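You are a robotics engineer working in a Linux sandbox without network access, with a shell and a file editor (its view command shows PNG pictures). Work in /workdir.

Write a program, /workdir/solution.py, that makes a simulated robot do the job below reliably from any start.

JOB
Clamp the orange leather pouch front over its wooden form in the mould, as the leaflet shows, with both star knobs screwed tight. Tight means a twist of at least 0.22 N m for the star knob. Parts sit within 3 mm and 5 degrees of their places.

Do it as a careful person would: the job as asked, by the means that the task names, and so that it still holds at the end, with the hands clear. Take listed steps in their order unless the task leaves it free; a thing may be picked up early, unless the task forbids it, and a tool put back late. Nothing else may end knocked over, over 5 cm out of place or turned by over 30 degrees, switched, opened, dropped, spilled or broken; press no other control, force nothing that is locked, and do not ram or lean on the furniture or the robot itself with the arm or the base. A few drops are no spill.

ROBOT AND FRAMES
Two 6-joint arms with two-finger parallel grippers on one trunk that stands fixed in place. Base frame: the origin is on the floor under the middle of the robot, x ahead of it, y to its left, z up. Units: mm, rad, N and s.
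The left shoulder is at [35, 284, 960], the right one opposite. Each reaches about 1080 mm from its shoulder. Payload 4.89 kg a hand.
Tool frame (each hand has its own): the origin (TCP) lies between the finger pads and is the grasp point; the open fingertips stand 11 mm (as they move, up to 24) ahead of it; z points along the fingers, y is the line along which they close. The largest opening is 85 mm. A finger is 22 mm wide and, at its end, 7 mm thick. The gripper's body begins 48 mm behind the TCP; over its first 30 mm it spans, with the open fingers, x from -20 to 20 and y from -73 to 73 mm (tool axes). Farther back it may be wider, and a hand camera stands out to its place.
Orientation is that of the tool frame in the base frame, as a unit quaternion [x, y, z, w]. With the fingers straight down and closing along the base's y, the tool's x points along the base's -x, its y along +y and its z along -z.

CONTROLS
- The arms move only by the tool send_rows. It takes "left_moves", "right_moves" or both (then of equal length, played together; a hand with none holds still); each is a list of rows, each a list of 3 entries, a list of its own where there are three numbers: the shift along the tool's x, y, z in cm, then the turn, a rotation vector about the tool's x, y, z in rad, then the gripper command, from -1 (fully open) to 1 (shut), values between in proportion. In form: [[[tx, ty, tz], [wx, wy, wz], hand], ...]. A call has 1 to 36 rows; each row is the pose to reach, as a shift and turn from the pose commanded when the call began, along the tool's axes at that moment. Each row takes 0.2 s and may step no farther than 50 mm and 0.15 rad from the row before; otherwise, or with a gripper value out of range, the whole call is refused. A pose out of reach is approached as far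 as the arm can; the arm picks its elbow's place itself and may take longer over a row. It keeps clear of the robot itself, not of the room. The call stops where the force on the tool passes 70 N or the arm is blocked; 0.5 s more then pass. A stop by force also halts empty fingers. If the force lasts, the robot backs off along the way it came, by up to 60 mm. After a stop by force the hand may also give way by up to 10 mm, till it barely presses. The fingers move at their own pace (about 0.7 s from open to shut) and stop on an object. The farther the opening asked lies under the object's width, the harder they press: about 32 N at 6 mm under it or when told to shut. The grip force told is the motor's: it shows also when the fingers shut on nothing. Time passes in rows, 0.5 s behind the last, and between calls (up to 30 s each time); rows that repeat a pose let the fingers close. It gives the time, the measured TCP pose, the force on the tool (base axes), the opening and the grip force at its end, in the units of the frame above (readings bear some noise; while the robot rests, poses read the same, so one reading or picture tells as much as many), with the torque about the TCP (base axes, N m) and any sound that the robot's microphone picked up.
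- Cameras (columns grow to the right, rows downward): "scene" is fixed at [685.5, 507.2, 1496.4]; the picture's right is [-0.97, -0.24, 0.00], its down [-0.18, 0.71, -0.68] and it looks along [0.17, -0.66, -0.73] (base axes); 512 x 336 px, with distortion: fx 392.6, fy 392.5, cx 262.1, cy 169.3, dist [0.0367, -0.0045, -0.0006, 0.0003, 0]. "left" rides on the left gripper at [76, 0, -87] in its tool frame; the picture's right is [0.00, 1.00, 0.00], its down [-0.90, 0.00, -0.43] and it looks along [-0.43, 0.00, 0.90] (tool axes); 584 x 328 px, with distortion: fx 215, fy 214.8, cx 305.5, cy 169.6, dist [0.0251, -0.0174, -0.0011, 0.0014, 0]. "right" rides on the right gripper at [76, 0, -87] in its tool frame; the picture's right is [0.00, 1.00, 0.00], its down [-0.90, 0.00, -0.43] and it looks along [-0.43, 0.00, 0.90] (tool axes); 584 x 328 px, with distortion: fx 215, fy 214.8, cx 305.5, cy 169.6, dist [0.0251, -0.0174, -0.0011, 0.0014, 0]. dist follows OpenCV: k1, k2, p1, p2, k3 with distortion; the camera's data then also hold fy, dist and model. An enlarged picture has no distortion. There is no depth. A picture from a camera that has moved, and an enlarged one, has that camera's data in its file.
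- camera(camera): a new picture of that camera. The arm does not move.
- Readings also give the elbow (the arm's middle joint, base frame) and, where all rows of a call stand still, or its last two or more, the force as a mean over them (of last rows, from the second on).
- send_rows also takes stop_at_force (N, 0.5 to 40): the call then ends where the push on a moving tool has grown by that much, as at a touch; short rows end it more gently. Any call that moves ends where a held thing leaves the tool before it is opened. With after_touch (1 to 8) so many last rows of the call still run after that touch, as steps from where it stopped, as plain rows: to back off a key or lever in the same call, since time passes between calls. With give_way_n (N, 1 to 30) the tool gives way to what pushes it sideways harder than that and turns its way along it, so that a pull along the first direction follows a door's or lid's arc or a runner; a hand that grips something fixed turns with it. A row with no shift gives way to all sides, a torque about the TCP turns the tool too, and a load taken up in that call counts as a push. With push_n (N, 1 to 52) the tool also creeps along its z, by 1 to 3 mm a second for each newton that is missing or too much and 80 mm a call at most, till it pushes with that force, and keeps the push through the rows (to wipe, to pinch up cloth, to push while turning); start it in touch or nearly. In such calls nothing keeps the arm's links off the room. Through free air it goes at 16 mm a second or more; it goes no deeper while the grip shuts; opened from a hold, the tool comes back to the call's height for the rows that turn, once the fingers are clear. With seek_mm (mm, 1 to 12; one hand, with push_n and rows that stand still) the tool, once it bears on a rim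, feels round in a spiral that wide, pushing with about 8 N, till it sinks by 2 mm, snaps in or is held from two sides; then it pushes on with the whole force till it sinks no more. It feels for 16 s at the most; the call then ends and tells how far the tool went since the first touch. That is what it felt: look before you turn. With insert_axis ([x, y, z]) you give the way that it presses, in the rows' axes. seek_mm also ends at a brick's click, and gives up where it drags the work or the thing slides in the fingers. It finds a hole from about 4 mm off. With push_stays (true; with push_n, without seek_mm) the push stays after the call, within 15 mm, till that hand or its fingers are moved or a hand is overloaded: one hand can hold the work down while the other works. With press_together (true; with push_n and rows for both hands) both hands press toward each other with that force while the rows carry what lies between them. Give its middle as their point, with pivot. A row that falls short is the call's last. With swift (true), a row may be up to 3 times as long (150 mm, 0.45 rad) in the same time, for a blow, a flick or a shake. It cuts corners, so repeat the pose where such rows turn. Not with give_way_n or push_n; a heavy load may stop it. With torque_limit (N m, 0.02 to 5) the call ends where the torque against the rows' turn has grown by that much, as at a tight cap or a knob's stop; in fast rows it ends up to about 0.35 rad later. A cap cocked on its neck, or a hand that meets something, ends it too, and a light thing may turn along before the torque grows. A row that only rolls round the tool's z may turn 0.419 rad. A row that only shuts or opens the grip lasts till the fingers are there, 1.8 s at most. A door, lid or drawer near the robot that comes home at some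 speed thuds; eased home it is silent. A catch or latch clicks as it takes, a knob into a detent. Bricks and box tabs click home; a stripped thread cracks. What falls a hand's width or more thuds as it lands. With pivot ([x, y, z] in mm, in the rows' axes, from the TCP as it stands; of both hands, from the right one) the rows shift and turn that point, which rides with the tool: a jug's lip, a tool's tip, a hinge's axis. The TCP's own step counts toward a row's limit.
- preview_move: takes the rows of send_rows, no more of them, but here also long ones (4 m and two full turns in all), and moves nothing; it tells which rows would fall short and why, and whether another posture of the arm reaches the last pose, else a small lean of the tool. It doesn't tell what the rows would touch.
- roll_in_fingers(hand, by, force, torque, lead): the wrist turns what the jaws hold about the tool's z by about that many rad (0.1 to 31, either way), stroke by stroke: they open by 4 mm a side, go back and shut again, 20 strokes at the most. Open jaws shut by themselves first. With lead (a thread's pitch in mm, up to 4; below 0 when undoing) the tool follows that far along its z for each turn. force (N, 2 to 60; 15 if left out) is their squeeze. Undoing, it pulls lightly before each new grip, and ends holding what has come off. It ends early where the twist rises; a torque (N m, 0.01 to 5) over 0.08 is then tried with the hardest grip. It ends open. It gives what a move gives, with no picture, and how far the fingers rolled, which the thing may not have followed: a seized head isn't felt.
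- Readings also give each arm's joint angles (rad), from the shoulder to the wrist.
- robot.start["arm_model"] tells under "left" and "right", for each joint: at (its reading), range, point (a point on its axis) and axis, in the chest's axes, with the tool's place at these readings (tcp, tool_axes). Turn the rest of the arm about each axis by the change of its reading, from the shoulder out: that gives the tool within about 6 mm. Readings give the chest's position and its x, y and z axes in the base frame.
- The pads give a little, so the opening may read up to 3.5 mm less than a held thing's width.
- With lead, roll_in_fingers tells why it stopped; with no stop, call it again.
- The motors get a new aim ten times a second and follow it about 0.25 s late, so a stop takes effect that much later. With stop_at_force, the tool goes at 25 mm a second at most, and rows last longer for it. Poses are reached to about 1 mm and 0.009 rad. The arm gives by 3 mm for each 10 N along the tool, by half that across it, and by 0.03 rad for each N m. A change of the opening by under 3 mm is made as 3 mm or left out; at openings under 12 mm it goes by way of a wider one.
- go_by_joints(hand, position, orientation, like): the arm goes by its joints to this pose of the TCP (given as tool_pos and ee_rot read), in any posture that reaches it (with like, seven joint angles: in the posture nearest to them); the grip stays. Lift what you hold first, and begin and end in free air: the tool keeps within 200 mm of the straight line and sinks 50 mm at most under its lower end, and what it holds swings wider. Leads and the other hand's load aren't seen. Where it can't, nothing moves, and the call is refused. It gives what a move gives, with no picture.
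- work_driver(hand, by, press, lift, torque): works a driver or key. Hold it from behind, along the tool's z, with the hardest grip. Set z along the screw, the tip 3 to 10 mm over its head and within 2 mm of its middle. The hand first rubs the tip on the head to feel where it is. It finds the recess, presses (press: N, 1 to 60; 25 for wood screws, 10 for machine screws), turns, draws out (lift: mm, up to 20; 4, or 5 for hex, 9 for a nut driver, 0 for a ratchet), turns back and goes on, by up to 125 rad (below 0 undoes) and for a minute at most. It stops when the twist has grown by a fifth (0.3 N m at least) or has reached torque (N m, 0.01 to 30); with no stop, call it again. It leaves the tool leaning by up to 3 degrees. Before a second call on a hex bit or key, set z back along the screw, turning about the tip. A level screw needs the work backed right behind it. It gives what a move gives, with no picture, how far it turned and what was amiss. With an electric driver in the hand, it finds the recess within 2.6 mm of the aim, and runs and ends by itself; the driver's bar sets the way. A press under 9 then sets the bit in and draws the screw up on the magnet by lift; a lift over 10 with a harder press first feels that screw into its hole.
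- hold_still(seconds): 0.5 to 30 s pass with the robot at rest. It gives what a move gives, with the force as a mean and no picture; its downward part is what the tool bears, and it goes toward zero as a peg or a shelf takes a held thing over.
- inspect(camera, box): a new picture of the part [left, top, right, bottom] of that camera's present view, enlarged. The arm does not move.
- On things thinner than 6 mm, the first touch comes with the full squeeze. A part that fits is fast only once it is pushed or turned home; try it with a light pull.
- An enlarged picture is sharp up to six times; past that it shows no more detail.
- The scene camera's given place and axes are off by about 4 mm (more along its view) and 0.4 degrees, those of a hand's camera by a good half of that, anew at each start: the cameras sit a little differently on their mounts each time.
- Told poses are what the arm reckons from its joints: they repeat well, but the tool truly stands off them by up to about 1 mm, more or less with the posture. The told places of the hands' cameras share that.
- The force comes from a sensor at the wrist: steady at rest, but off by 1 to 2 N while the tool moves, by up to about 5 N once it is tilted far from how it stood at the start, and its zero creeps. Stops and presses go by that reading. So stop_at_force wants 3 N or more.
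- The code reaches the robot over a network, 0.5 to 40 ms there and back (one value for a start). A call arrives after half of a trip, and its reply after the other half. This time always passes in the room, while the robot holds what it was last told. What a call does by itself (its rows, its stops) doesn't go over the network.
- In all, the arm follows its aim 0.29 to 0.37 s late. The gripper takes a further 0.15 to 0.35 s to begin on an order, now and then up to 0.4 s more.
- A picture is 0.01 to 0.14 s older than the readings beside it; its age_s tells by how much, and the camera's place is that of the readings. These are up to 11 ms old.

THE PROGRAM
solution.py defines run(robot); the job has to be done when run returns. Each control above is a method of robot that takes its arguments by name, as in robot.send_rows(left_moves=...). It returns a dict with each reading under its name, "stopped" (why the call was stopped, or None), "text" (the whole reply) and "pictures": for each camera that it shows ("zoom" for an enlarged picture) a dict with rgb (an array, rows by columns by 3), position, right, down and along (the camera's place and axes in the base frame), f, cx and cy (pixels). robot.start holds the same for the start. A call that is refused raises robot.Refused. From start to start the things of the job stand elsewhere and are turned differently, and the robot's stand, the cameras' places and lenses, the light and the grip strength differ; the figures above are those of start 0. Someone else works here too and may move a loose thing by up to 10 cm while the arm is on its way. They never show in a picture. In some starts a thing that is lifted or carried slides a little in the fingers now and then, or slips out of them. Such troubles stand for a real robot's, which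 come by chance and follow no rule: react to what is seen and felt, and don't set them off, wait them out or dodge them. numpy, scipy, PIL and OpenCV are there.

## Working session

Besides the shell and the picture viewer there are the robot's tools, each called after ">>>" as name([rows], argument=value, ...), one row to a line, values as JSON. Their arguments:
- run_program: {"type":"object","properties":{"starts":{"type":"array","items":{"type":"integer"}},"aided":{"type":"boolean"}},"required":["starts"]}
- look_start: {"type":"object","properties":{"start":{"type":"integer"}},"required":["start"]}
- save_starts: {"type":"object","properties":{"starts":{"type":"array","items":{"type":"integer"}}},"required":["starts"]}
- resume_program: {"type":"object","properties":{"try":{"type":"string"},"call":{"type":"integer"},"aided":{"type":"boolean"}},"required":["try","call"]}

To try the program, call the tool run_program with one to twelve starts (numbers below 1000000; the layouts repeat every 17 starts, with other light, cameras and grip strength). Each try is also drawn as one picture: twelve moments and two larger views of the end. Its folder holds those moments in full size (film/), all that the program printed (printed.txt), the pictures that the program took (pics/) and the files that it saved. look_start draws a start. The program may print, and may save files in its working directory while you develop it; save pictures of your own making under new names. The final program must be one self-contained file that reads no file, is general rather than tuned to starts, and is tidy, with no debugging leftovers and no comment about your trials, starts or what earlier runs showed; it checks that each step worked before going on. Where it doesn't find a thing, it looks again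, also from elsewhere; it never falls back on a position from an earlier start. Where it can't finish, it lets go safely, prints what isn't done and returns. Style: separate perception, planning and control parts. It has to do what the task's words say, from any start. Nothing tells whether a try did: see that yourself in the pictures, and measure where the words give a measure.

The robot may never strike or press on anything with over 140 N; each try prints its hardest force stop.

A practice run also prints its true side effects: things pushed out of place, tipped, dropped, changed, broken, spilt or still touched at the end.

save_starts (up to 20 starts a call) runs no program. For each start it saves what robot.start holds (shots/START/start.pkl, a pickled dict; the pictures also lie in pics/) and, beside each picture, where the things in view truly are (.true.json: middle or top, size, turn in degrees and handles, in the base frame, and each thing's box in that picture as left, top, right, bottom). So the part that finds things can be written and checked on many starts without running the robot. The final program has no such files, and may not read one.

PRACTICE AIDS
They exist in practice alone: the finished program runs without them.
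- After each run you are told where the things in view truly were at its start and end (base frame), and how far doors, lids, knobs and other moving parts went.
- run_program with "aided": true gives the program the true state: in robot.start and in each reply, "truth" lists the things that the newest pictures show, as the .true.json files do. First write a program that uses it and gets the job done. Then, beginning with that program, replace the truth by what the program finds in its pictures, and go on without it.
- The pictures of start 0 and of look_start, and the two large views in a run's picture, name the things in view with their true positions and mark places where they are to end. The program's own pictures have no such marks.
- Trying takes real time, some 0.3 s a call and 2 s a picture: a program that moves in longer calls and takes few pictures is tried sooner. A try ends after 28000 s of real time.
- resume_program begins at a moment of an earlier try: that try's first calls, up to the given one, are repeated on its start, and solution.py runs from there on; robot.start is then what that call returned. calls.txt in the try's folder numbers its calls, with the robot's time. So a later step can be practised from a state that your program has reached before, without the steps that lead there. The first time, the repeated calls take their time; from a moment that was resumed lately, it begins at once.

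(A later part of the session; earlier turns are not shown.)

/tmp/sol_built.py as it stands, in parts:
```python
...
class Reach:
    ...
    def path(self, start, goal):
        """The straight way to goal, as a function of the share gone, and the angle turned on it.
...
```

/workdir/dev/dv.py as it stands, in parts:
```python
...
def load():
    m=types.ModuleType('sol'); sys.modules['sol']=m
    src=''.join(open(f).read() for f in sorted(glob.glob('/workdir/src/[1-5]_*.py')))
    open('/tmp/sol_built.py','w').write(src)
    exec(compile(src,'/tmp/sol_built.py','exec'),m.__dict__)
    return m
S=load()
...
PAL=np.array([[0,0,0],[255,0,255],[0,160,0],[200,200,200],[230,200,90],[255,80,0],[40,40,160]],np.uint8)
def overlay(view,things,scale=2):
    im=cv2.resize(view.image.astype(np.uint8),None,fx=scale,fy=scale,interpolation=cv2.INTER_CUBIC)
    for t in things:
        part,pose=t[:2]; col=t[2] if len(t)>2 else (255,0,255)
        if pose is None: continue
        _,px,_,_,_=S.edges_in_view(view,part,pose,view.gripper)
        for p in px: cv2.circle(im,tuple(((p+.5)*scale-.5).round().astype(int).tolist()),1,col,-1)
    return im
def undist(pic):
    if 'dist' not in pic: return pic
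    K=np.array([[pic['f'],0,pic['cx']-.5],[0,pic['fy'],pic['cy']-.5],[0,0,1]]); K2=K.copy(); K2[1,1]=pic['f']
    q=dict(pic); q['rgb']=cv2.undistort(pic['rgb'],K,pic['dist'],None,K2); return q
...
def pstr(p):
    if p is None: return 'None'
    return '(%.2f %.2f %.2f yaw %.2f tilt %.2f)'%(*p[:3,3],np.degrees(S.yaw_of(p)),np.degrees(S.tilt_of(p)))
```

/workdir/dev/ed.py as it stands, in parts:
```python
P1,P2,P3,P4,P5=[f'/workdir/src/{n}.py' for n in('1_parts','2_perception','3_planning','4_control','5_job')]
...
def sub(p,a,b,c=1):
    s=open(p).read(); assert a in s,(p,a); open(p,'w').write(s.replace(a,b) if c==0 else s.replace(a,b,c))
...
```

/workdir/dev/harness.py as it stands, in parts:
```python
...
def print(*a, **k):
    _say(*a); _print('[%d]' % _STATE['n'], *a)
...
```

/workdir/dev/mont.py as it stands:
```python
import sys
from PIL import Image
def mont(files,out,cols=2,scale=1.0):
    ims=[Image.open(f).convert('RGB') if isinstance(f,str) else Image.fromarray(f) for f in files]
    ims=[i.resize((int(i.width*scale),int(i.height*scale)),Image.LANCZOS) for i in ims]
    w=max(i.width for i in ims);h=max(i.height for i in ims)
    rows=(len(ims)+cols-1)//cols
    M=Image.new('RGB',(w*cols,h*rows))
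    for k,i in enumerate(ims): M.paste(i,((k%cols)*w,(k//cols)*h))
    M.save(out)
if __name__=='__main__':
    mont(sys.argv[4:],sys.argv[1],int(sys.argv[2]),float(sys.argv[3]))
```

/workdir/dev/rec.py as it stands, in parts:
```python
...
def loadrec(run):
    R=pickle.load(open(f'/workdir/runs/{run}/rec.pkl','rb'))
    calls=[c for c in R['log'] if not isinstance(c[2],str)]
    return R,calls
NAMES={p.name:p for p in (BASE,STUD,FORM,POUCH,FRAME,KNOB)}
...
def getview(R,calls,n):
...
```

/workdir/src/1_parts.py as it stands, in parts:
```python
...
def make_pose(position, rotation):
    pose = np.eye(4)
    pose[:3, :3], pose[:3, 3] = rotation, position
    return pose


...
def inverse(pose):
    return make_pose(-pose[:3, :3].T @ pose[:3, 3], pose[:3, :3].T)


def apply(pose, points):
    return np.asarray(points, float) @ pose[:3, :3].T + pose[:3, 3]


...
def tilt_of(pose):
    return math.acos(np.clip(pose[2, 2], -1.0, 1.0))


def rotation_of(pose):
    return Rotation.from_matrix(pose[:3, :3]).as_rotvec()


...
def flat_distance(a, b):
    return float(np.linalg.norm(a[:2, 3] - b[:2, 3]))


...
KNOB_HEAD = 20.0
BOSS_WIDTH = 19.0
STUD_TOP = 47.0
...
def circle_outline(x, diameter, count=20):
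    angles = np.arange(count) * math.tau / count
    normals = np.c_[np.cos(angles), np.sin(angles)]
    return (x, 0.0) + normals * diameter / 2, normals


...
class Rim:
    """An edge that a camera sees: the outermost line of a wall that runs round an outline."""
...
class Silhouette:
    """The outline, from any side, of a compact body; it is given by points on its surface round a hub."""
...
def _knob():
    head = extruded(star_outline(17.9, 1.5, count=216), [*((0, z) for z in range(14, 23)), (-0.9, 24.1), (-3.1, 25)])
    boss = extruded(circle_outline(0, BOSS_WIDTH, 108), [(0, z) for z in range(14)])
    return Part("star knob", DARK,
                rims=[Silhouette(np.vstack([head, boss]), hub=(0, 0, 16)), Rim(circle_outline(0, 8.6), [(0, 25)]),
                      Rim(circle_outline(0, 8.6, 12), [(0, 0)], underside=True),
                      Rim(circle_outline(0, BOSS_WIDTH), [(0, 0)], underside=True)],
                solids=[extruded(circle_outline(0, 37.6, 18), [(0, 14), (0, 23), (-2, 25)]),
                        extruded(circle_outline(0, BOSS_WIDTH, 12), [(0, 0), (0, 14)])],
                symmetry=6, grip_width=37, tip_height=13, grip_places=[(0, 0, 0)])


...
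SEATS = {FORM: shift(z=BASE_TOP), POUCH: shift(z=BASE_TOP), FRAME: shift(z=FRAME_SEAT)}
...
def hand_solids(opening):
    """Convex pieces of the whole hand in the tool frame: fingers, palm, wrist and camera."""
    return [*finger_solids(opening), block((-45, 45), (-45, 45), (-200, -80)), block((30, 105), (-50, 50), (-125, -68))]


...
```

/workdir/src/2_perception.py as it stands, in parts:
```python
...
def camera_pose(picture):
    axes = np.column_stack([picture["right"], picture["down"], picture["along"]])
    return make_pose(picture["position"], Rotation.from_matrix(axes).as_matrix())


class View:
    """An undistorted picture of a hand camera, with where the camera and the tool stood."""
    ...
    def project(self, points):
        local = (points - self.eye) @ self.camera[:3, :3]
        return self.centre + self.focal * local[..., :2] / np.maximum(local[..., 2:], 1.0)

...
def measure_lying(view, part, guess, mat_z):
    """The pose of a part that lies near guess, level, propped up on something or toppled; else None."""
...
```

```bash
cd /workdir; cat dev/harness.py dev/ed.py dev/rec.py dev/t4.py dev/t5.py dev/exp_fast.py dev/exp_knobslip.py dev/calls.py dev/dv.py; ls runs; nproc
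```

```text
# ------------------------------ development harness (not part of the final program) ------------------------------
import pickle as _pk, time as _tm, traceback as _tb
_LOG = []
_STATE = {'clock': 0.0, 'n': 0}
def _ps(p):
    if p is None: return 'None'
    return '(%.1f %.1f %.1f yaw %.1f tilt %.1f)' % (*p[:3, 3], np.degrees(yaw_of(p)), np.degrees(tilt_of(p)))
def _say(*a):
    _print('[%3d %6.1f]' % (_STATE['n'], _STATE['clock']), *a, file=_FILE, flush=True)
_FILE = open('log.txt', 'w'); _print = print
def print(*a, **k):
    _say(*a); _print('[%d]' % _STATE['n'], *a)
def _pack(r):
    r = dict(r)
    if r.get('pictures'):
        r['pictures'] = {k: dict(v, rgb=cv2.imencode('.png', np.ascontiguousarray(v['rgb']))[1]) for k, v in r['pictures'].items()}
    return r
class _Rec:
    def __init__(s, robot):
        s._r = robot; s.start = robot.start; s.Refused = robot.Refused
        _LOG.append(('start', {}, _pack(robot.start)))
    def __getattr__(s, name):
        f = getattr(s._r, name)
        def g(**kw):
            try:
                r = f(**kw)
            except s.Refused as e:
                _LOG.append((name, kw, str(e))); _say('REFUSED', name, e); raise
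            _LOG.append((name, kw, _pack(r)))
            _STATE['n'] += 1; _STATE['clock'] = r.get('clock', _STATE['clock'])
            extra = [l for l in r['text'].split('\n') if l.strip() and not l.startswith(('left_', 'right_', 'chest', 'clock')) and 'joints allow' not in l]
            if name not in ('inspect', 'camera') and (r['stopped'] or extra):
                side = kw.get('hand') or ('left' if 'left_moves' in kw else 'right')
                _say('   ~', name, side, r[side + '_tool_pos'], 'F', r[side + '_ft_force'], 'T', r[side + '_wrist_torque'], 'gap', r[side + '_finger_gap'], [e.replace('the force on the tool changed by as much as was asked', 'TOUCH').split('; the commanded')[0][:110] for e in extra] or r['stopped'])
            return r
        return g
def _wrap(owner, name, show):
    f = owner[name] if isinstance(owner, dict) else getattr(owner, name)
    def g(*a, **k):
        r = f(*a, **k)
        t = show(r, *a, **k)
        if t: _say(t)
        return r
    if isinstance(owner, dict): owner[name] = g
    else: setattr(owner, name, g)
_VIEWS = []
def _keep(tag, view, things):
    _VIEWS.append((tag, _STATE['n'], view.camera, view.tool, [(p.name, q) for p, q in things]))
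def _ml(r, view, part, guess, *a, **k):
    _keep('lying', view, [(part, guess), (part, r)])
    return '  lying %s guess %s -> %s' % (part.name, _ps(guess), _ps(r))
def _mh(r, view, part, expected, *a, **k):
    _keep('held', view, [(part, view.tool @ expected), (part, None if r is None else view.tool @ r)])
    if r is None: return '  held %s None' % part.name
    d = inverse(expected) @ r
    return '  held %s tool-in-part %s change %s rot %s' % (part.name, inverse(r)[:3, 3].round(1), d[:3, 3].round(1), np.degrees(rotation_of(d)).round(1))
def _lm(r, job, view, guesses, *a, **k):
    _keep('mould', view, [(BASE, guesses[0]), (BASE, job.base if r else None)])
    return '  mould %s %s' % (r, _ps(job.base))
def _ms(r, view, guess, *a, **k):
    _keep('stud', view, [(STUD, guess), (STUD, r)])
    return '  stud %s -> %s' % (_ps(guess), _ps(r))
_G = globals()
_wrap(_G, 'measure_lying', _ml); _wrap(_G, 'measure_held', _mh); _wrap(_G, 'measure_stud', _ms)
_wrap(_G, 'measure_mount', lambda r, v: '  mount %s' % (None if r is None else r[:3, 3].round(1)))
_wrap(_G, 'find_mat_height', lambda r, *a: '  mat height %.1f' % r)
_wrap(Job, 'locate_mould', _lm)
def _mk(r, view, expected):
    _keep('knob', view, [(KNOB, view.tool @ expected), (KNOB, None if r is None else view.tool @ r)])
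    return '  knob %s in tool %s' % (_ps(None if r is None else view.tool @ r), None if r is None else r[:3, 3].round(1))
_wrap(_G, 'measure_turned_knob', _mk)
_wrap(Job, 'choose', lambda r, job, part, *a, **k: 'PLAN %s %s into_mould=%s cost %.2f grasp %s lean %.2f goal %s' % (part.name, r[1].side, r[1].into_mould, r[1].cost, r[1].grasp[:3, 3].round(0), math.pi - tilt_of(r[1].grasp), _ps(r[1].goal)))
def _ft(r, arm, goal, *a, **k):
    job = _STATE['job']
    if job.carried:
        p = arm.pose @ job.carried[2]
        return '  felt %s: part in base frame %s F %s' % (r, _ps(inverse(job.base) @ p), arm.force)
_wrap(Arm, 'feel_towards', _ft)
_wrap(Arm, 'seek_down', lambda r, arm, *a, **k: _ft('seek', arm, None))
_wrap(Job, '__init__', lambda r, job, *a: _STATE.update(job=job))
MAX_SETBACKS = 6
_run = run
def run(robot):
    t = _tm.process_time()
    try:
        _run(_Rec(robot))
    except Exception:
        _tb.print_exc(file=__import__('sys').stdout)
    _say('END cpu %.1f' % (_tm.process_time() - t))
    _pk.dump({'log': _LOG, 'views': _VIEWS}, open('rec.pkl', 'wb'))
P1,P2,P3,P4,P5=[f'/workdir/src/{n}.py' for n in('1_parts','2_perception','3_planning','4_control','5_job')]
H='/workdir/dev/harness.py'
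def sub(p,a,b,c=1):
    s=open(p).read(); assert a in s,(p,a); open(p,'w').write(s.replace(a,b) if c==0 else s.replace(a,b,c))
def cut(p,a,b,new):
    s=open(p).read(); i=s.index(a); j=s.index(b,i) if b else len(s); open(p,'w').write(s[:i]+new+s[j:])
from dv import *
def loadrec(run):
    R=pickle.load(open(f'/workdir/runs/{run}/rec.pkl','rb'))
    calls=[c for c in R['log'] if not isinstance(c[2],str)]
    return R,calls
NAMES={p.name:p for p in (BASE,STUD,FORM,POUCH,FRAME,KNOB)}
def getpic(calls,n):
    p=dict(list(calls[n][2]['pictures'].values())[0]); p['rgb']=cv2.imdecode(p['rgb'],1); return p
def gap_at(calls,n):
    side=calls[n][1]['camera']
    for k in range(n,-1,-1):
        if side+'_finger_gap' in calls[k][2]: return calls[k][2][side+'_finger_gap']
def getview(R,calls,n):
    for tag,k,cam,tool,things in R['views']:
        if k==n: return View(getpic(calls,n),cam,tool,gap_at(calls,n)),[(NAMES[a],b) for a,b in things]
    p=getpic(calls,n); side=calls[n][1]['camera']
    st=calls[0][2]; told=inverse(make_pose(st[side+'_tool_pos'],Rotation.from_quat(st[side+'_ee_rot']).as_matrix()))@camera_pose(st['pictures'][side])
    tool=camera_pose(p)@inverse(told); mount=told
    for tag,k,cam,t,things in R['views']:
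        if calls[k][1].get('camera')==side: mount=inverse(t)@cam
    return View(p,tool@mount,tool,gap_at(calls,n)),[]
def show(run,ns,cols=2,scale=0.8,colours=False,out='/tmp/o.png'):
    R,calls=loadrec(run); ims=[]
    for n in ns:
        v,things=getview(R,calls,n)
        im=overlay(v,[(p,q,c) for (p,q),c in zip(things,((0,255,255),(255,0,255)))][(0 if len(things)<2 or things[1][1] is None else 1):])
        cv2.putText(im,str(n),(10,40),0,1.3,(255,255,0),3); ims.append(im)
        if colours: ims.append(cv2.resize(PAL[v.colours],None,fx=2,fy=2,interpolation=0))
    mont(ims,out,cols,scale)
if __name__=='__main__':
    a=sys.argv[1:]; col='-c' in a; a=[x for x in a if x!='-c']
    ns=[int(x) for x in a[1:]]
    k=len(ns)*(2 if col else 1)
    show(a[0],ns,cols=1 if k==1 else 2 if k<=6 or col else 3,scale=0.7 if k<=6 else 0.5,colours=col)
from dv import *
import math
def scene(n):
    s=pickle.load(open(f'/workdir/shots/{n}/start.pkl','rb'))
    class R: start=s
    job=Job(R); T={}
    for f in glob.glob(f'/workdir/shots/{n}/pics/*.true.json'):
        for t in json.load(open(f))['things']: T[(t['name'],tuple(t['centre']))]=t
    job.mat_z=752.
    bare=np.zeros((560,300),np.uint8)
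    for t in T.values():
        if t['name']=='mould base': job.base=truth_pose(t)
        elif t['name'] in PARTS: job.loose.append(Thing(PARTS[t['name']],truth_pose(t)))
        elif 'board' in t['name']:
            c=apply(truth_pose(t),[[a*t['size'][0]/2,b*t['size'][1]/2,0] for a,b in((1,1),(1,-1),(-1,-1),(-1,1))])[:,:2]
            cv2.fillConvexPoly(bare,((c-WORK_AREA[:2])/MAP_CELL).round().astype(np.int32),1)
    for part,pose in job.loose_things()+[(BASE,job.base)] if job.base is not None else []:
        cv2.fillConvexPoly(bare,cv2.convexHull(((apply(pose,part.corners)[:,:2]-WORK_AREA[:2])/MAP_CELL).round().astype(np.int32)),0)
    job.bare=bare>0
    return job
if __name__=='__main__':
  for n in range(17):
    job=scene(n); out=[]
    if job.base is None or len(job.loose)<5: print(n,'incomplete',len(job.loose),job.bare.sum()); 
    if job.base is None: continue
    t0=time.time()
    for part,stud in((FORM,0),(POUCH,0),(FRAME,0),(KNOB,0),(KNOB,1)):
        if not any(t.part is part for t in job.loose): continue
        for it in range(3):
            seats=[job.base@SEATS[part]] if part is not KNOB else [job.knob_seat(stud)@turn(z=k*math.pi/6) for k in range(12)]
            try: thing,tr=job.choose(part,seats)
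            except GiveUp as e: out.append(str(e)); break
            out.append('%s:%s%s c%.1f l%.1f'%(part.name[-5:],tr.side[0],'' if tr.into_mould else '>RELAY%s'%tr.goal[:2,3].round(),tr.cost,math.pi-tilt_of(tr.grasp)))
            if tr.into_mould:
                job.loose.remove(thing)
                if part is KNOB: job.knobs[stud]=(None,inverse(job.base)@tr.goal)
                else: job.mounted.append(part)
                break
            thing.pose=tr.goal
    print(n,job.base[:2,3],int(job.bare.sum()),' | '.join(out),'%.1fs'%(time.time()-t0))
from rec import *
import glob,os
for run in sys.argv[2:]:
    R,calls=loadrec(run)
    for tag,n,cam,tool,things in R['views']:
        if tag!=sys.argv[1]: continue
        v,th=getview(R,calls,n); part,exp=th[0]; old=th[1][1]
        sup=[]
        of=S.best_fit
        def bf(*a,**k):
            r=of(*a,**k); sup.append(r.support); return r
        S.best_fit=bf
        t=time.time()
        if tag=='held': r=S.measure_held(v,part,inverse(v.tool)@exp); r=None if r is None else v.tool@r
        if tag=='knob': r=S.measure_turned_knob(v,inverse(v.tool)@exp); r=None if r is None else v.tool@r
        if tag=='lying': r=S.measure_lying(v,part,exp,752.0)
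        S.best_fit=of
        d=None if r is None or old is None else (inverse(old)@r)[:3,3].round(1)
        print(run,n,part.name,'sup',np.round(sup,2),'t %.2f'%(time.time()-t),'old' if old is not None else 'NONE','->',d if d is not None else pstr(r))

SNUG_HEIGHT = 45.0
_init = Job.__init__
def _fast(self, robot):
    _init(self, robot); self.screwing = [(0, False), (1, False)]
Job.__init__ = _fast
MAX_SETBACKS = 9

def _exp(self):
    self.clear_hands()
    self.survey(needed=PART_COUNTS)
    slips = 0
    for k in range(8):
        try:
            things = [t for t in self.loose if t.part is KNOB]
            if not things: break
            thing = things[k % len(things)]
            seats = [self.knob_seat(1) @ turn(z=k * math.pi / 6) for k in range(12)]
            tr = self.planner(thing).transfer(KNOB, thing.pose, seats, True) or self.planner(thing).transfer(KNOB, thing.pose, [thing.pose], True)
            arm = self.take_arm(tr.side)
            self.pick_up(arm, thing, tr.grasp)
            self.carry_over(tr.goal)
            self.check_carried()
            self.put_down(thing.pose)
        except Setback as e:
            print('SETBACK', k, e)
            if self.carried: self.carried[0].picture()
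            self.clear_hands()
            arm.set_opening(85)
            arm.picture(); arm.picture_of(KNOB, thing.pose, 60)
            try:
                self.survey(needed=())
            except Setback as e:
                print(e)
            print('knobs', [_ps(t.pose) for t in self.loose if t.part is KNOB])
Job.carry_out = _exp
from rec import *
R,calls=loadrec(sys.argv[1])
for n in range(int(sys.argv[2]),int(sys.argv[3])+1):
    name,kw,r=calls[n]
    if name in('inspect','camera'): print(n,name,kw); continue
    side=kw.get('hand') or ('left' if 'left_moves' in kw else 'right')
    rows=kw.get(side+'_moves')
    P=make_pose(r[side+'_tool_pos'],Rotation.from_quat(r[side+'_ee_rot']).as_matrix())
    print(n,r['clock'],name,side,{k:v for k,v in kw.items() if 'moves' not in k},rows and (len(rows),(np.array(rows[-1][0])*10).round(2).tolist(),np.round(rows[-1][1],4).tolist(),round(rows[-1][2],2)),r[side+'_tool_pos'],P[:2,2].round(4),'yaw %.2f'%np.degrees(yaw_of(P)),'F',r[side+'_ft_force'],'T',r[side+'_wrist_torque'],'gap',r[side+'_finger_gap'],'q6',r[side+'_joint angles'][6])
import sys,glob,types,pickle,json,time
import numpy as np, cv2
sys.path.insert(0,'/workdir/dev')
from mont import mont
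def load():
    m=types.ModuleType('sol'); sys.modules['sol']=m
    src=''.join(open(f).read() for f in sorted(glob.glob('/workdir/src/[1-5]_*.py')))
    open('/tmp/sol_built.py','w').write(src)
    exec(compile(src,'/tmp/sol_built.py','exec'),m.__dict__)
    return m
S=load()
globals().update({k:v for k,v in S.__dict__.items() if not k.startswith('__')})
PARTS={'mould base':S.BASE,'pouch form':S.FORM,'moulded pouch front':S.POUCH,'clamp frame':S.FRAME,'star knob':S.KNOB}
PAL=np.array([[0,0,0],[255,0,255],[0,160,0],[200,200,200],[230,200,90],[255,80,0],[40,40,160]],np.uint8)
def overlay(view,things,scale=2):
    im=cv2.resize(view.image.astype(np.uint8),None,fx=scale,fy=scale,interpolation=cv2.INTER_CUBIC)
    for t in things:
        part,pose=t[:2]; col=t[2] if len(t)>2 else (255,0,255)
        if pose is None: continue
        _,px,_,_,_=S.edges_in_view(view,part,pose,view.gripper)
        for p in px: cv2.circle(im,tuple(((p+.5)*scale-.5).round().astype(int).tolist()),1,col,-1)
    return im
def undist(pic):
    if 'dist' not in pic: return pic
    K=np.array([[pic['f'],0,pic['cx']-.5],[0,pic['fy'],pic['cy']-.5],[0,0,1]]); K2=K.copy(); K2[1,1]=pic['f']
    q=dict(pic); q['rgb']=cv2.undistort(pic['rgb'],K,pic['dist'],None,K2); return q
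def truth_pose(t):
    return S.level(t['centre'][0],t['centre'][1],t['foot_top_z'][0],np.radians(t['yaw']))
def pstr(p):
    if p is None: return 'None'
    return '(%.2f %.2f %.2f yaw %.2f tilt %.2f)'%(*p[:3,3],np.degrees(S.yaw_of(p)),np.degrees(S.tilt_of(p)))
002_start0
003_start4
004_start4
005_start4
006_start4
007_start4
008_start10
008_start4
008_start6
009_start0
010_start6
011_start10
012_start0
012_start1
013_start19
013_start20
013_start22
013_start24
013_start25
013_start26
013_start28
013_start29
013_start30
013_start31
013_start32
013_start33
014_start0
014_start19
014_start22
014_start26
014_start29
014_start31
014_start4
2
```

```bash
cd /workdir; cat > dev/t6.py <<'EOF'
from rec import *
run=sys.argv[1]; R,calls=loadrec(run); ims=[]
for n in map(int,sys.argv[2:]):
    v,th=getview(R,calls,n); part,exp=th[0]
    fits=[]
    of=S.best_fit
    def bf(*a,**k):
        r=of(*a,**k); fits.append(r); return r
    S.best_fit=bf; t=time.time()
    r=S.measure_lying(v,part,exp,752.0); S.best_fit=of
    print(n,pstr(exp),[round(f.support,2) for f in fits],pstr(fits[-1].pose),pstr(r),'%.1fs'%(time.time()-t))
    v.image=np.clip((v.image/255)**0.6*255,0,255)
    ims+= [overlay(v,[(part,fits[-1].pose)]), cv2.resize(PAL[v.colours],None,fx=2,fy=2,interpolation=0)]
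mont(ims,'/tmp/o.png',4,0.45)
EOF
cd dev; python3 t6.py 014_start31 145 146; cp /tmp/o.png /tmp/o1.png; python3 t6.py 010_start6 409 436
```

```text
145 (852.88 -264.62 753.02 yaw 0.00 tilt 0.00) [0.38, 0.88, 0.91] (853.90 -274.52 777.86 yaw -175.13 tilt 178.64) (853.90 -274.52 777.86 yaw -175.13 tilt 178.64) 1.8s
146 (820.38 -329.62 753.02 yaw 0.00 tilt 0.00) [0.37, 0.71, 0.71] (810.95 -341.43 768.56 yaw -30.48 tilt 89.56) None 1.7s
409 (592.50 145.00 771.41 yaw 0.00 tilt 0.00) [0.51, 0.71, 0.73] (586.90 129.53 769.51 yaw -151.11 tilt 175.78) None 2.0s
436 (592.50 145.00 771.80 yaw 0.00 tilt 0.00) [0.49, 0.74, 0.73] (586.95 129.68 770.25 yaw -149.74 tilt 176.49) None 2.1s
```

View /tmp/o1.png

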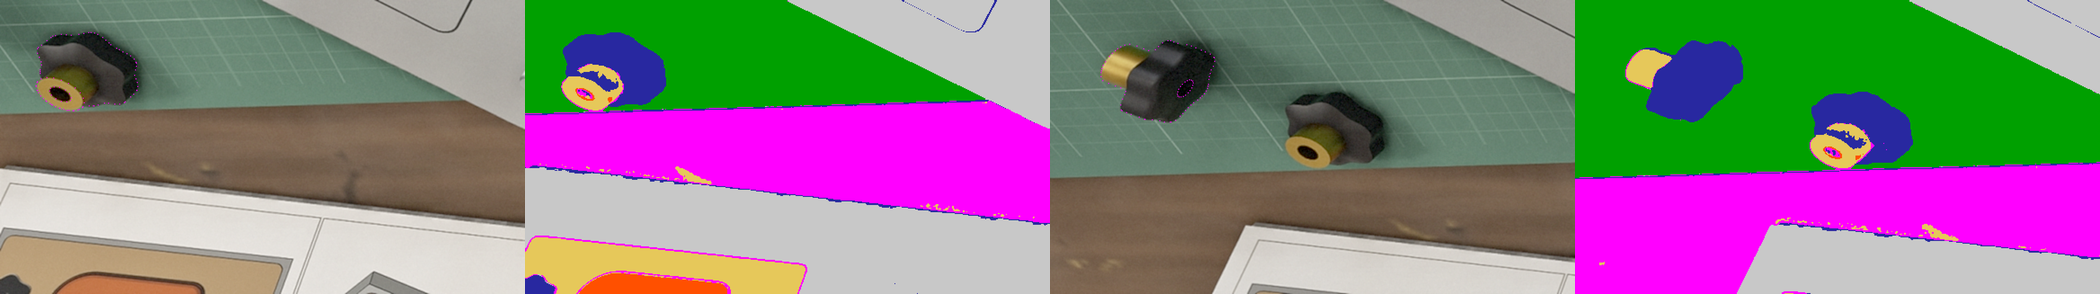

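View /tmp/o.png

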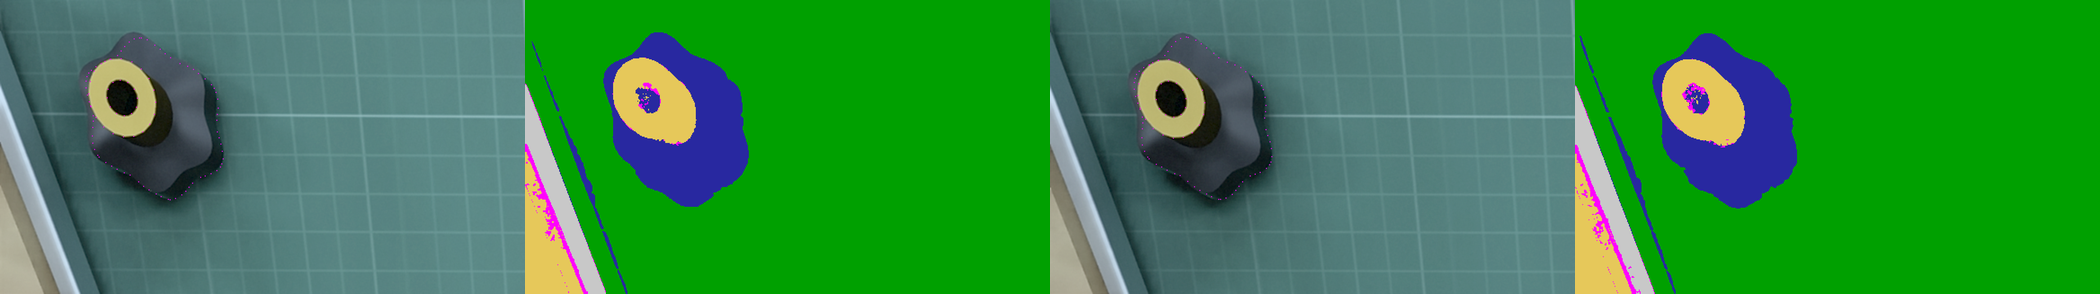

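```bash
cd /workdir; cat > dev/t6.py <<'EOF'
from rec import *
ims=[]
for a in sys.argv[1:]:
    run,n=a.split(':'); n=int(n); R,calls=loadrec(run)
    v,th=getview(R,calls,n); part,exp=th[0]
    fits=[]
    of=S.best_fit
    def bf(*a,**k):
        r=of(*a,**k); fits.append(r); return r
    S.best_fit=bf; t=time.time()
    r=S.measure_lying(v,part,exp,752.0); S.best_fit=of
    print(n,pstr(exp),[round(f.support,2) for f in fits],pstr(fits[-1].pose),pstr(r),'%.1fs'%(time.time()-t))
    v.image=np.clip((v.image/255)**0.55*255,0,255)
    im=overlay(v,[(part,fits[-1].pose)],scale=3)
    px=v.project(apply(fits[-1].pose,part.corners))*3
    c=(px.min(0)+px.max(0))/2; h=np.ptp(px,axis=0).max()*0.65
    M=np.array([[300/h,0,300-c[0]*300/h],[0,300/h,300-c[1]*300/h]])
    ims.append(cv2.warpAffine(im,M,(600,600),flags=cv2.INTER_AREA))
mont(ims,'/tmp/o.png',3,1.0)
EOF
cd dev; python3 t6.py 014_start31:145 014_start31:146 010_start6:409
```

```text
145 (852.88 -264.62 753.02 yaw 0.00 tilt 0.00) [0.38, 0.88, 0.91] (853.90 -274.52 777.86 yaw -175.13 tilt 178.64) (853.90 -274.52 777.86 yaw -175.13 tilt 178.64) 3.2s
146 (820.38 -329.62 753.02 yaw 0.00 tilt 0.00) [0.37, 0.71, 0.71] (810.95 -341.43 768.56 yaw -30.48 tilt 89.56) None 3.2s
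409 (592.50 145.00 771.41 yaw 0.00 tilt 0.00) [0.51, 0.71, 0.73] (586.90 129.53 769.51 yaw -151.11 tilt 175.78) None 3.6s
```

View /tmp/o.png

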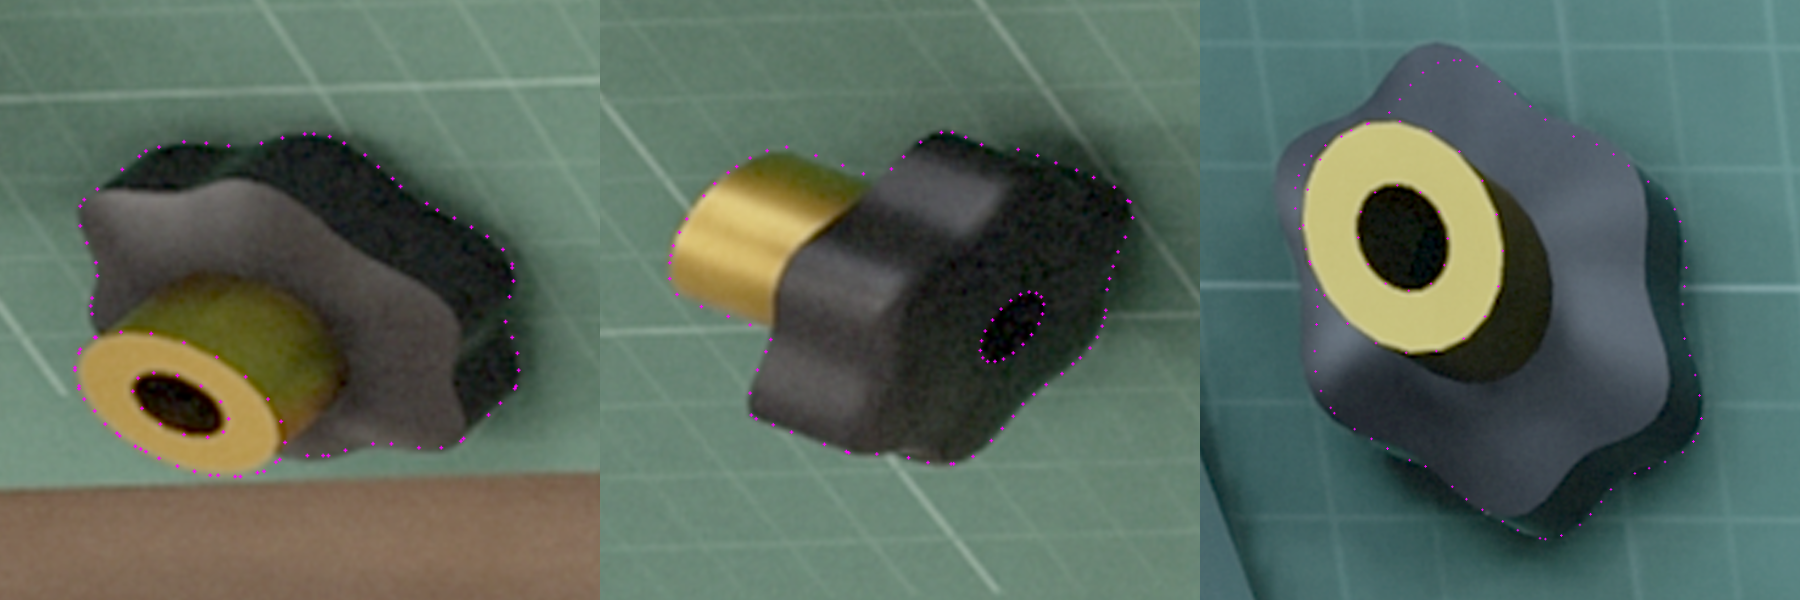

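```bash
cd /workdir/dev; python3 - <<'EOF'
from ed import *
sub(P1,"BOSS_WIDTH = 19.0","BOSS_WIDTH = 18.0")
sub(P1,"""                rims=[Silhouette(np.vstack([head, boss]), hub=(0, 0, 16)), Rim(circle_outline(0, 8.6), [(0, 25)]),
                      Rim(circle_outline(0, 8.6, 12), [(0, 0)], underside=True),""","""                rims=[Silhouette(np.vstack([head, boss]), hub=(0, 0, 16)), Rim(circle_outline(0, 8.5, 14), [(0, 25)]),
                      Rim(circle_outline(0, 8.3, 12), [(0, 0)], underside=True),""")
EOF
python3 t6.py 014_start31:145 014_start31:146 010_start6:409 010_start6:464 010_start6:492 010_start6:546
```

```text
145 (852.88 -264.62 753.02 yaw 0.00 tilt 0.00) [0.43, 0.97, 0.97] (852.68 -272.99 779.39 yaw -174.70 tilt 179.88) (852.68 -272.99 779.39 yaw -174.70 tilt 179.88) 0.4s
146 (820.38 -329.62 753.02 yaw 0.00 tilt 0.00) [0.36, 0.8, 0.8] (809.88 -339.53 770.31 yaw -31.82 tilt 89.96) (809.88 -339.53 770.31 yaw -31.82 tilt 89.96) 2.4s
409 (592.50 145.00 771.41 yaw 0.00 tilt 0.00) [0.53, 0.88, 0.88] (590.07 134.69 781.45 yaw -149.78 tilt 179.79) (590.07 134.69 781.45 yaw -149.78 tilt 179.79) 2.2s
464 (592.50 145.00 771.61 yaw 0.00 tilt 0.00) [0.53, 0.9, 0.9] (589.78 134.75 781.64 yaw -149.90 tilt 179.78) (589.78 134.75 781.64 yaw -149.90 tilt 179.78) 2.5s
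492 (592.50 145.00 771.73 yaw 0.00 tilt 0.00) [0.56, 0.9, 0.9] (589.80 134.52 781.87 yaw -149.92 tilt 179.77) (589.80 134.52 781.87 yaw -149.92 tilt 179.77) 2.4s
546 (592.50 145.00 771.73 yaw 0.00 tilt 0.00) [0.51, 0.91, 0.91] (589.86 134.68 781.59 yaw -149.90 tilt 179.79) (589.86 134.68 781.59 yaw -149.90 tilt 179.79) 2.4s
```

View /tmp/o.png

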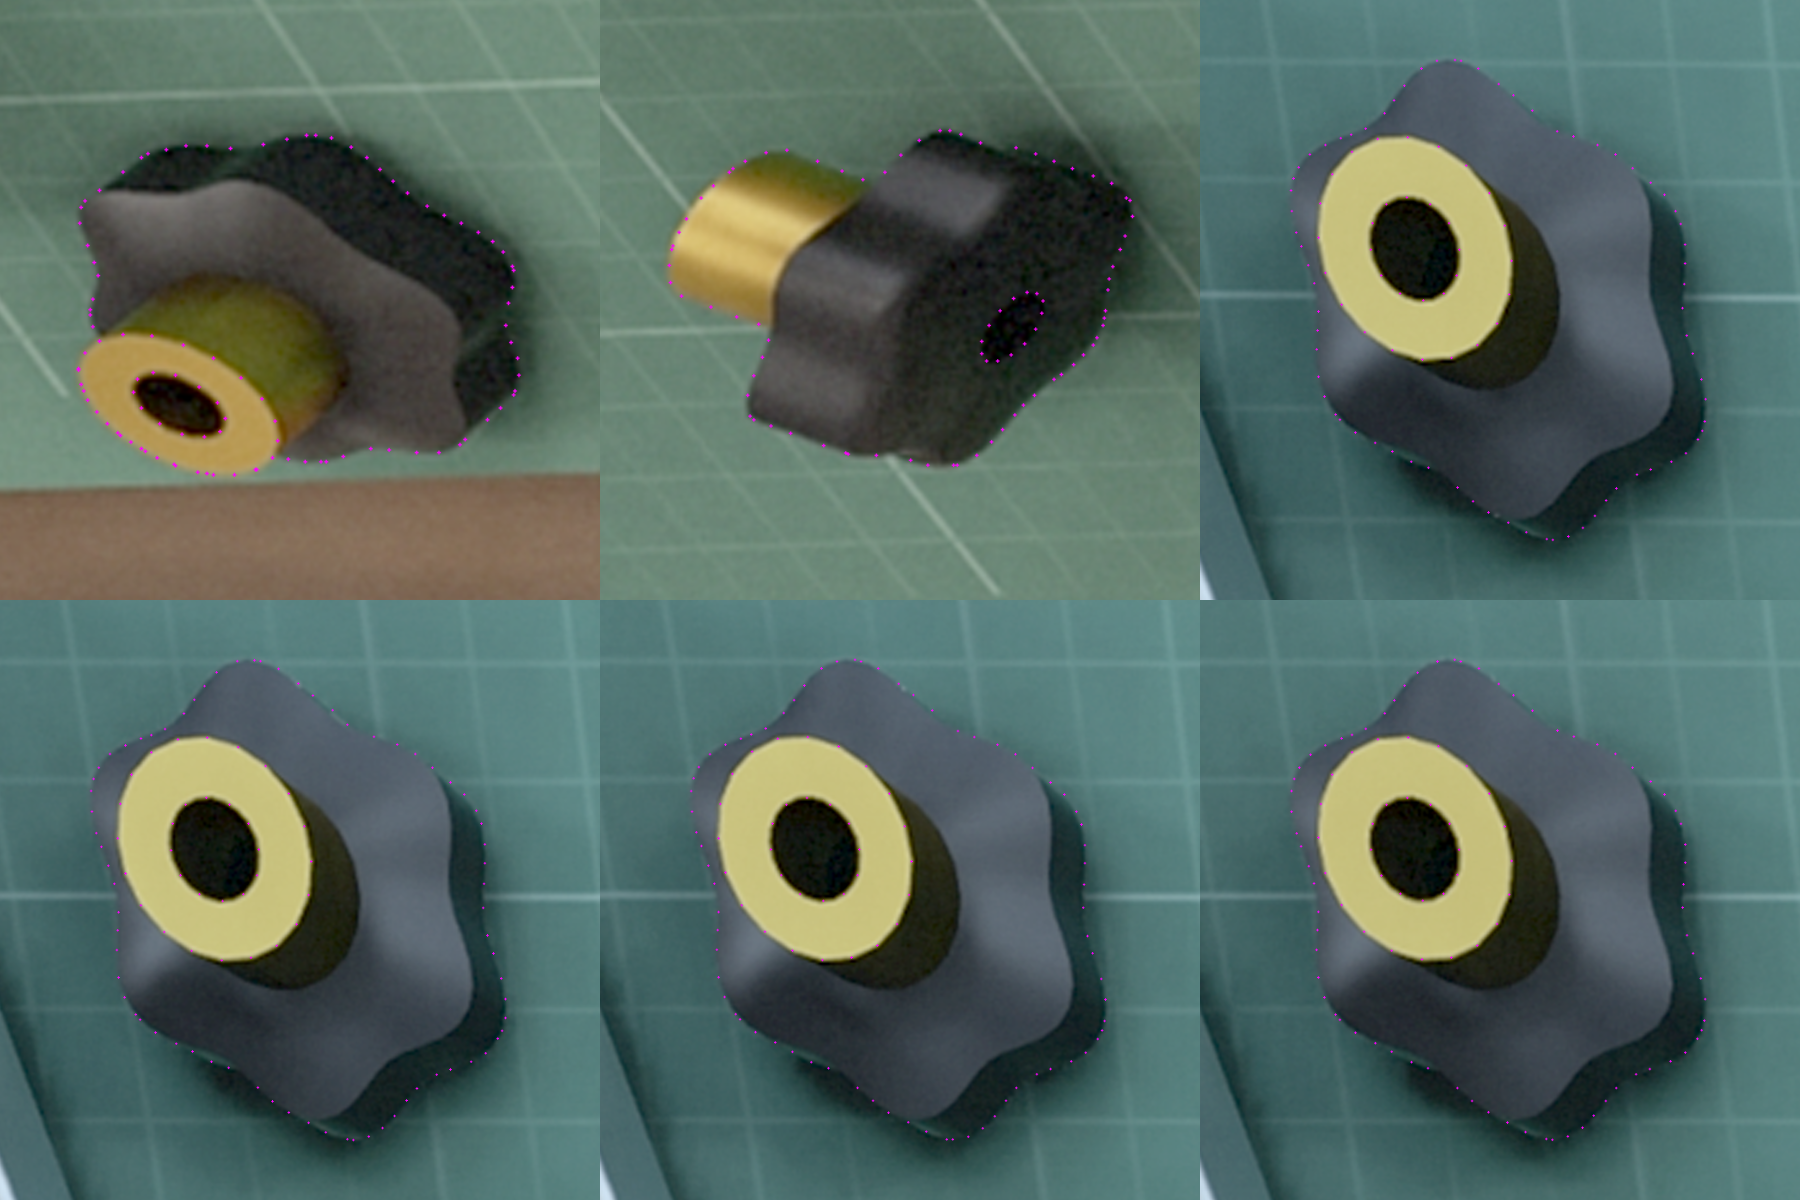

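```bash
cd /workdir/dev; python3 - <<'EOF'
import cv2,glob
from mont import mont
ims=[cv2.imread(f'/workdir/shots/{n}/pics/000_scene.png')[...,::-1].copy() for n in (0,1,2,3,5,7,9,12,15)]
mont(ims,'/tmp/o.png',3,1.1)
EOF
python3 - <<'EOF'
import json,glob
seen={}
for f in glob.glob('/workdir/shots/*/pics/*.true.json'):
    for t in json.load(open(f))['things']:
        seen.setdefault(t['name'],[]).append((t['centre'],t['size']))
import numpy as np
for k,v in seen.items():
    c=np.array([a for a,b in v]); print(k,len(v),c.min(0),c.max(0),v[0][1])
EOF
grep -h "lying" /workdir/runs/013_*/log.txt 2>/dev/null | head -3; ls /workdir/runs/013_start19
```

```text
mould base 51 [ 625. -192.  775.] [859.  54. 775.] [220.0, 110.0, 47.0]
pouch form 51 [641.  63. 764.] [801. 292. 764.] [100.0, 46.0, 24.0]
moulded pouch front 51 [746.  62. 766.] [929. 285. 766.] [132.0, 78.0, 28.0]
clamp frame 51 [ 646. -407.  768.] [ 803. -178.  768.] [210.0, 100.0, 12.0]
star knob 102 [ 745. -467.  764.] [ 928. -138.  764.] [37.0, 37.0, 25.0]
pouch mould board 36 [ 681. -138.  751.] [831.  72. 751.] [740.0, 310.0, 22.0]
pouch mould leaflet 3 [973.  47. 873.] [973.  47. 873.] [420.0, 193.0, 265.0]
calls.txt
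film
film.png
pics
printed.txt
rec.pkl
solution.py
```

View /tmp/o.png

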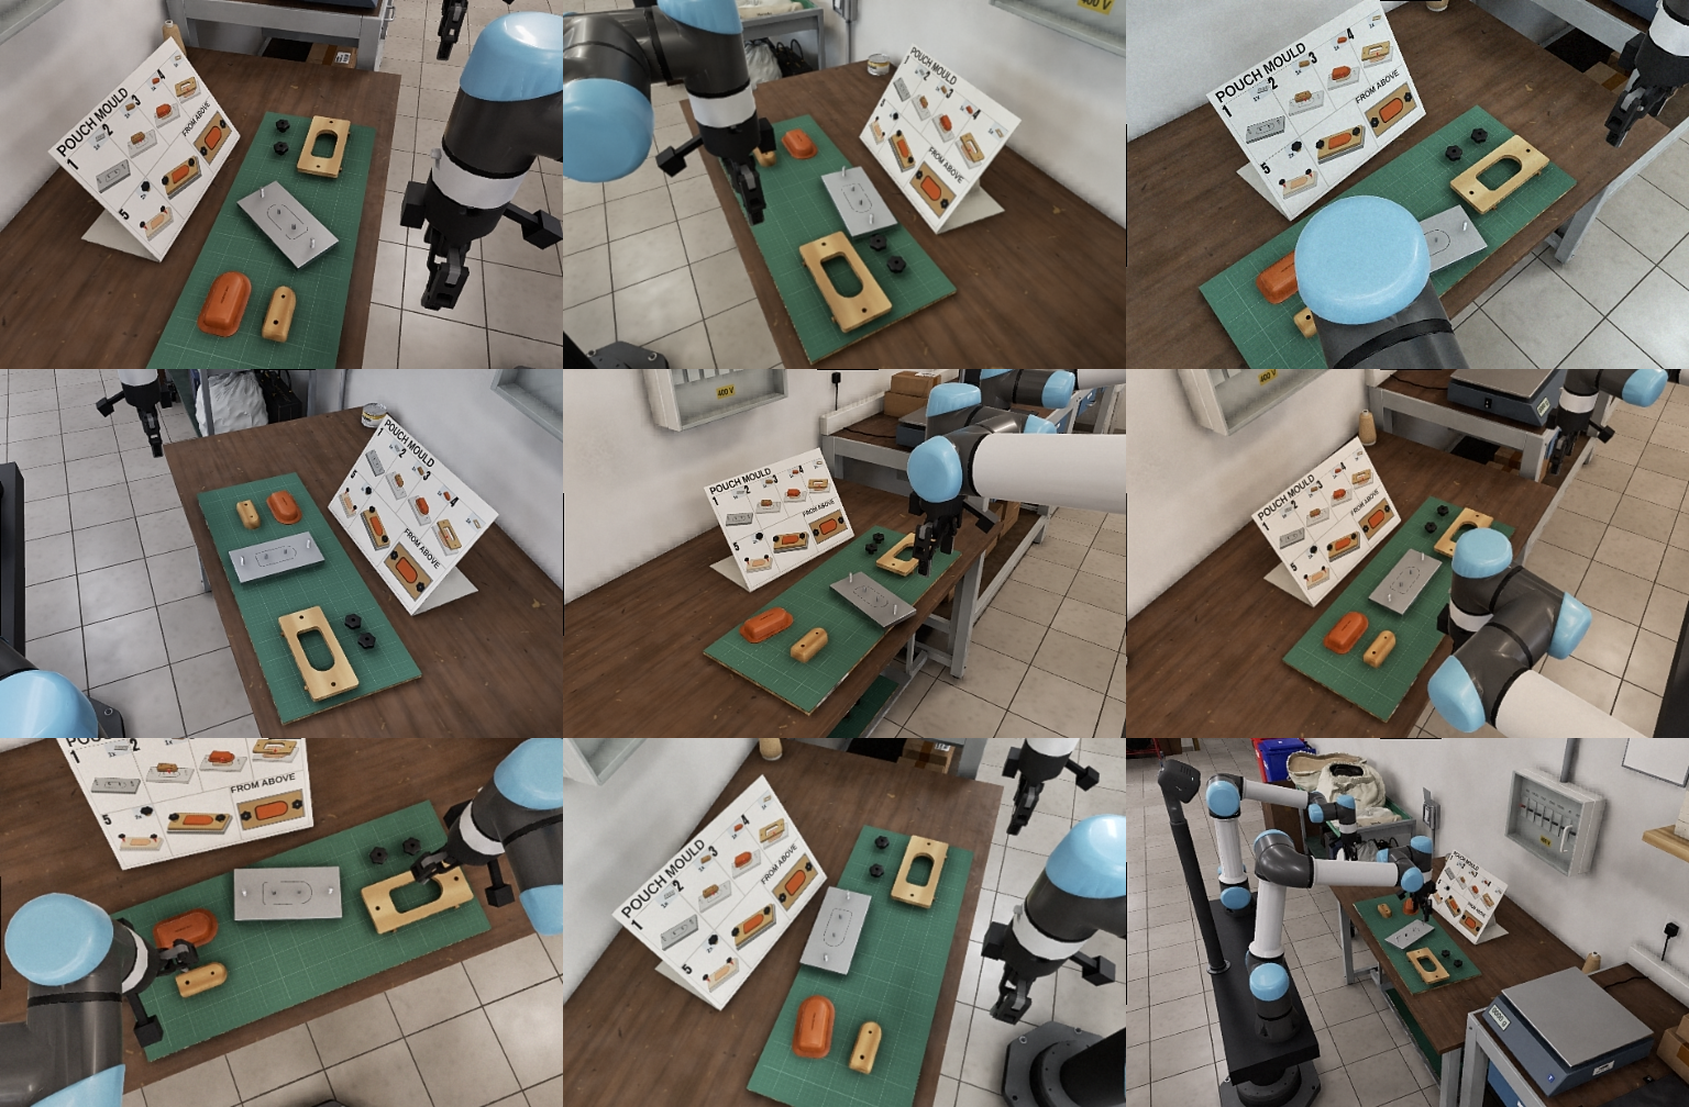

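```bash
cd /workdir/dev; python3 - <<'EOF'
import json,glob
for f in sorted(glob.glob('/workdir/shots/*/pics/*.true.json')):
    T=json.load(open(f))['things']
    if any('leaflet' in t['name'] for t in T):
        print(f,[ {k:t[k] for k in t if k!='box'} for t in T if 'leaflet' in t['name'] or 'board' in t['name']])
EOF
python3 - <<'EOF'
from rec import *
import glob,os,re
rows={}
for d in sorted(glob.glob('/workdir/runs/01[234]_*')):
    if not os.path.exists(d+'/rec.pkl'): continue
    R=pickle.load(open(d+'/rec.pkl','rb'))
    base=None
    for tag,n,cam,tool,things in R['views']:
        if tag=='mould' and things[1][1] is not None: base=things[1][1]
        if tag=='lying' and things[1][1] is not None:
            name,p=things[1]; part=NAMES[name]
            if base is not None and part in SEATS and flat_distance(p,base)<10:
                o=inverse(base@SEATS[part])@p
                rows.setdefault((name,'seat'),[]).append([*o[:3,3],*np.degrees(rotation_of(o))])
            else: rows.setdefault((name,'far' if tool[2,3]>1000 else 'near'),[]).append([0,0,p[2,3]-752,np.degrees(tilt_of(p)),0,0])
np.set_printoptions(precision=1,suppress=True)
for k,v in sorted(rows.items()):
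    v=np.array(v); print(k,len(v),'mean',v.mean(0),'min',v.min(0),'max',v.max(0))
EOF
```

```text
/workdir/shots/6/pics/000_left.true.json [{'name': 'pouch mould leaflet', 'centre': [973.0, 47.0, 873.0], 'size': [420.0, 193.0, 265.0], 'yaw': -85.0, 'tilt': 0, 'foot_top_z': [740.0, 1005.0]}, {'name': 'pouch mould board', 'centre': [681.0, -28.0, 751.0], 'size': [740.0, 310.0, 22.0], 'yaw': -90.0, 'tilt': 0, 'foot_top_z': [740.0, 762.0]}]
/workdir/shots/6/pics/000_right.true.json [{'name': 'pouch mould leaflet', 'centre': [973.0, 47.0, 873.0], 'size': [420.0, 193.0, 265.0], 'yaw': -85.0, 'tilt': 0, 'foot_top_z': [740.0, 1005.0]}, {'name': 'pouch mould board', 'centre': [681.0, -28.0, 751.0], 'size': [740.0, 310.0, 22.0], 'yaw': -90.0, 'tilt': 0, 'foot_top_z': [740.0, 762.0]}]
/workdir/shots/6/pics/000_scene.true.json [{'name': 'pouch mould leaflet', 'centre': [973.0, 47.0, 873.0], 'size': [420.0, 193.0, 265.0], 'yaw': -85.0, 'tilt': 0, 'foot_top_z': [740.0, 1005.0]}, {'name': 'pouch mould board', 'centre': [681.0, -28.0, 751.0], 'size': [740.0, 310.0, 22.0], 'yaw': -90.0, 'tilt': 0, 'foot_top_z': [740.0, 762.0]}]
('clamp frame', 'far') 35 mean [ 0.   0.  11.2  0.1  0.   0. ] min [ 0.   0.  10.1  0.   0.   0. ] max [ 0.   0.  12.1  4.2  0.   0. ]
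('clamp frame', 'near') 18 mean [ 0.   0.  10.9  0.2  0.   0. ] min [0.  0.  9.9 0.  0.  0. ] max [ 0.   0.  11.5  4.4  0.   0. ]
('clamp frame', 'seat') 14 mean [0.2 0.3 0.7 0.  0.  0. ] min [-0.8 -0.5  0.3  0.   0.  -0.4] max [0.9 1.2 1.4 0.  0.  0.5]
('form', 'far') 30 mean [0. 0. 1. 0. 0. 0.] min [ 0.   0.  -0.2  0.   0.   0. ] max [0.  0.  2.8 0.  0.  0. ]
('form', 'near') 20 mean [0.  0.  1.2 0.  0.  0. ] min [0.  0.  0.1 0.  0.  0. ] max [0.  0.  2.1 0.  0.  0. ]
('form', 'seat') 14 mean [-0.1 -0.1  0.1  0.   0.  -0.1] min [-1.3 -1.8 -0.6  0.   0.  -0.6] max [0.8 0.4 1.1 0.  0.  0.1]
('pouch front', 'far') 31 mean [0.  0.  0.6 0.2 0.  0. ] min [ 0.   0.  -0.9  0.   0.   0. ] max [0.  0.  8.9 3.1 0.  0. ]
('pouch front', 'near') 16 mean [0.  0.  0.6 0.  0.  0. ] min [ 0.   0.  -0.5  0.   0.   0. ] max [0.  0.  1.8 0.  0.  0. ]
('pouch front', 'seat') 14 mean [ 0.2  0.  -0.1  0.   0.  -0. ] min [-0.9 -1.1 -0.6  0.   0.  -0.7] max [3.4 1.  0.9 0.  0.  0.3]
('star knob', 'far') 68 mean [ 0.   0.  -0.6  0.   0.   0. ] min [ 0.   0.  -1.8  0.   0.   0. ] max [ 0.   0.  19.3  0.   0.   0. ]
('star knob', 'near') 95 mean [0.  0.  1.1 0.6 0.  0. ] min [ 0.   0.  -6.6  0.   0.   0. ] max [ 0.   0.  34.9  7.2  0.   0. ]
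```

```bash
cd /workdir/dev; python3 - <<'EOF'
from dv import *
ims=[]
for n,side in ((0,'left'),(1,'left'),(1,'right'),(12,'left'),(9,'right'),(3,'left')):
    s=pickle.load(open(f'/workdir/shots/{n}/start.pkl','rb'))
    p=undist(s['pictures']['scene'])
    tool=make_pose(s[side+'_tool_pos'],Rotation.from_quat(s[side+'_ee_rot']).as_matrix())
    v=View(p,camera_pose(p),tool,85.)
    K=5
    im=cv2.resize(np.clip((v.image/255)**0.6*255,0,255).astype(np.uint8),None,fx=K,fy=K,interpolation=cv2.INTER_CUBIC)
    for sol in hand_solids(85.)[-2:]:
        px=((v.project(apply(tool,sol))+.5)*K).astype(np.int32)
        cv2.polylines(im,[cv2.convexHull(px)],True,(255,0,255),1)
    c=(v.project(apply(tool,(0,0,-110)))+.5)*K
    M=np.array([[.6,0,300-.6*c[0]],[0,.6,300-.6*c[1]]])
    ims.append(cv2.warpAffine(im,M,(600,600)))
mont(ims,'/tmp/o.png',3,1.0)
EOF
```

```text
(no output)
```

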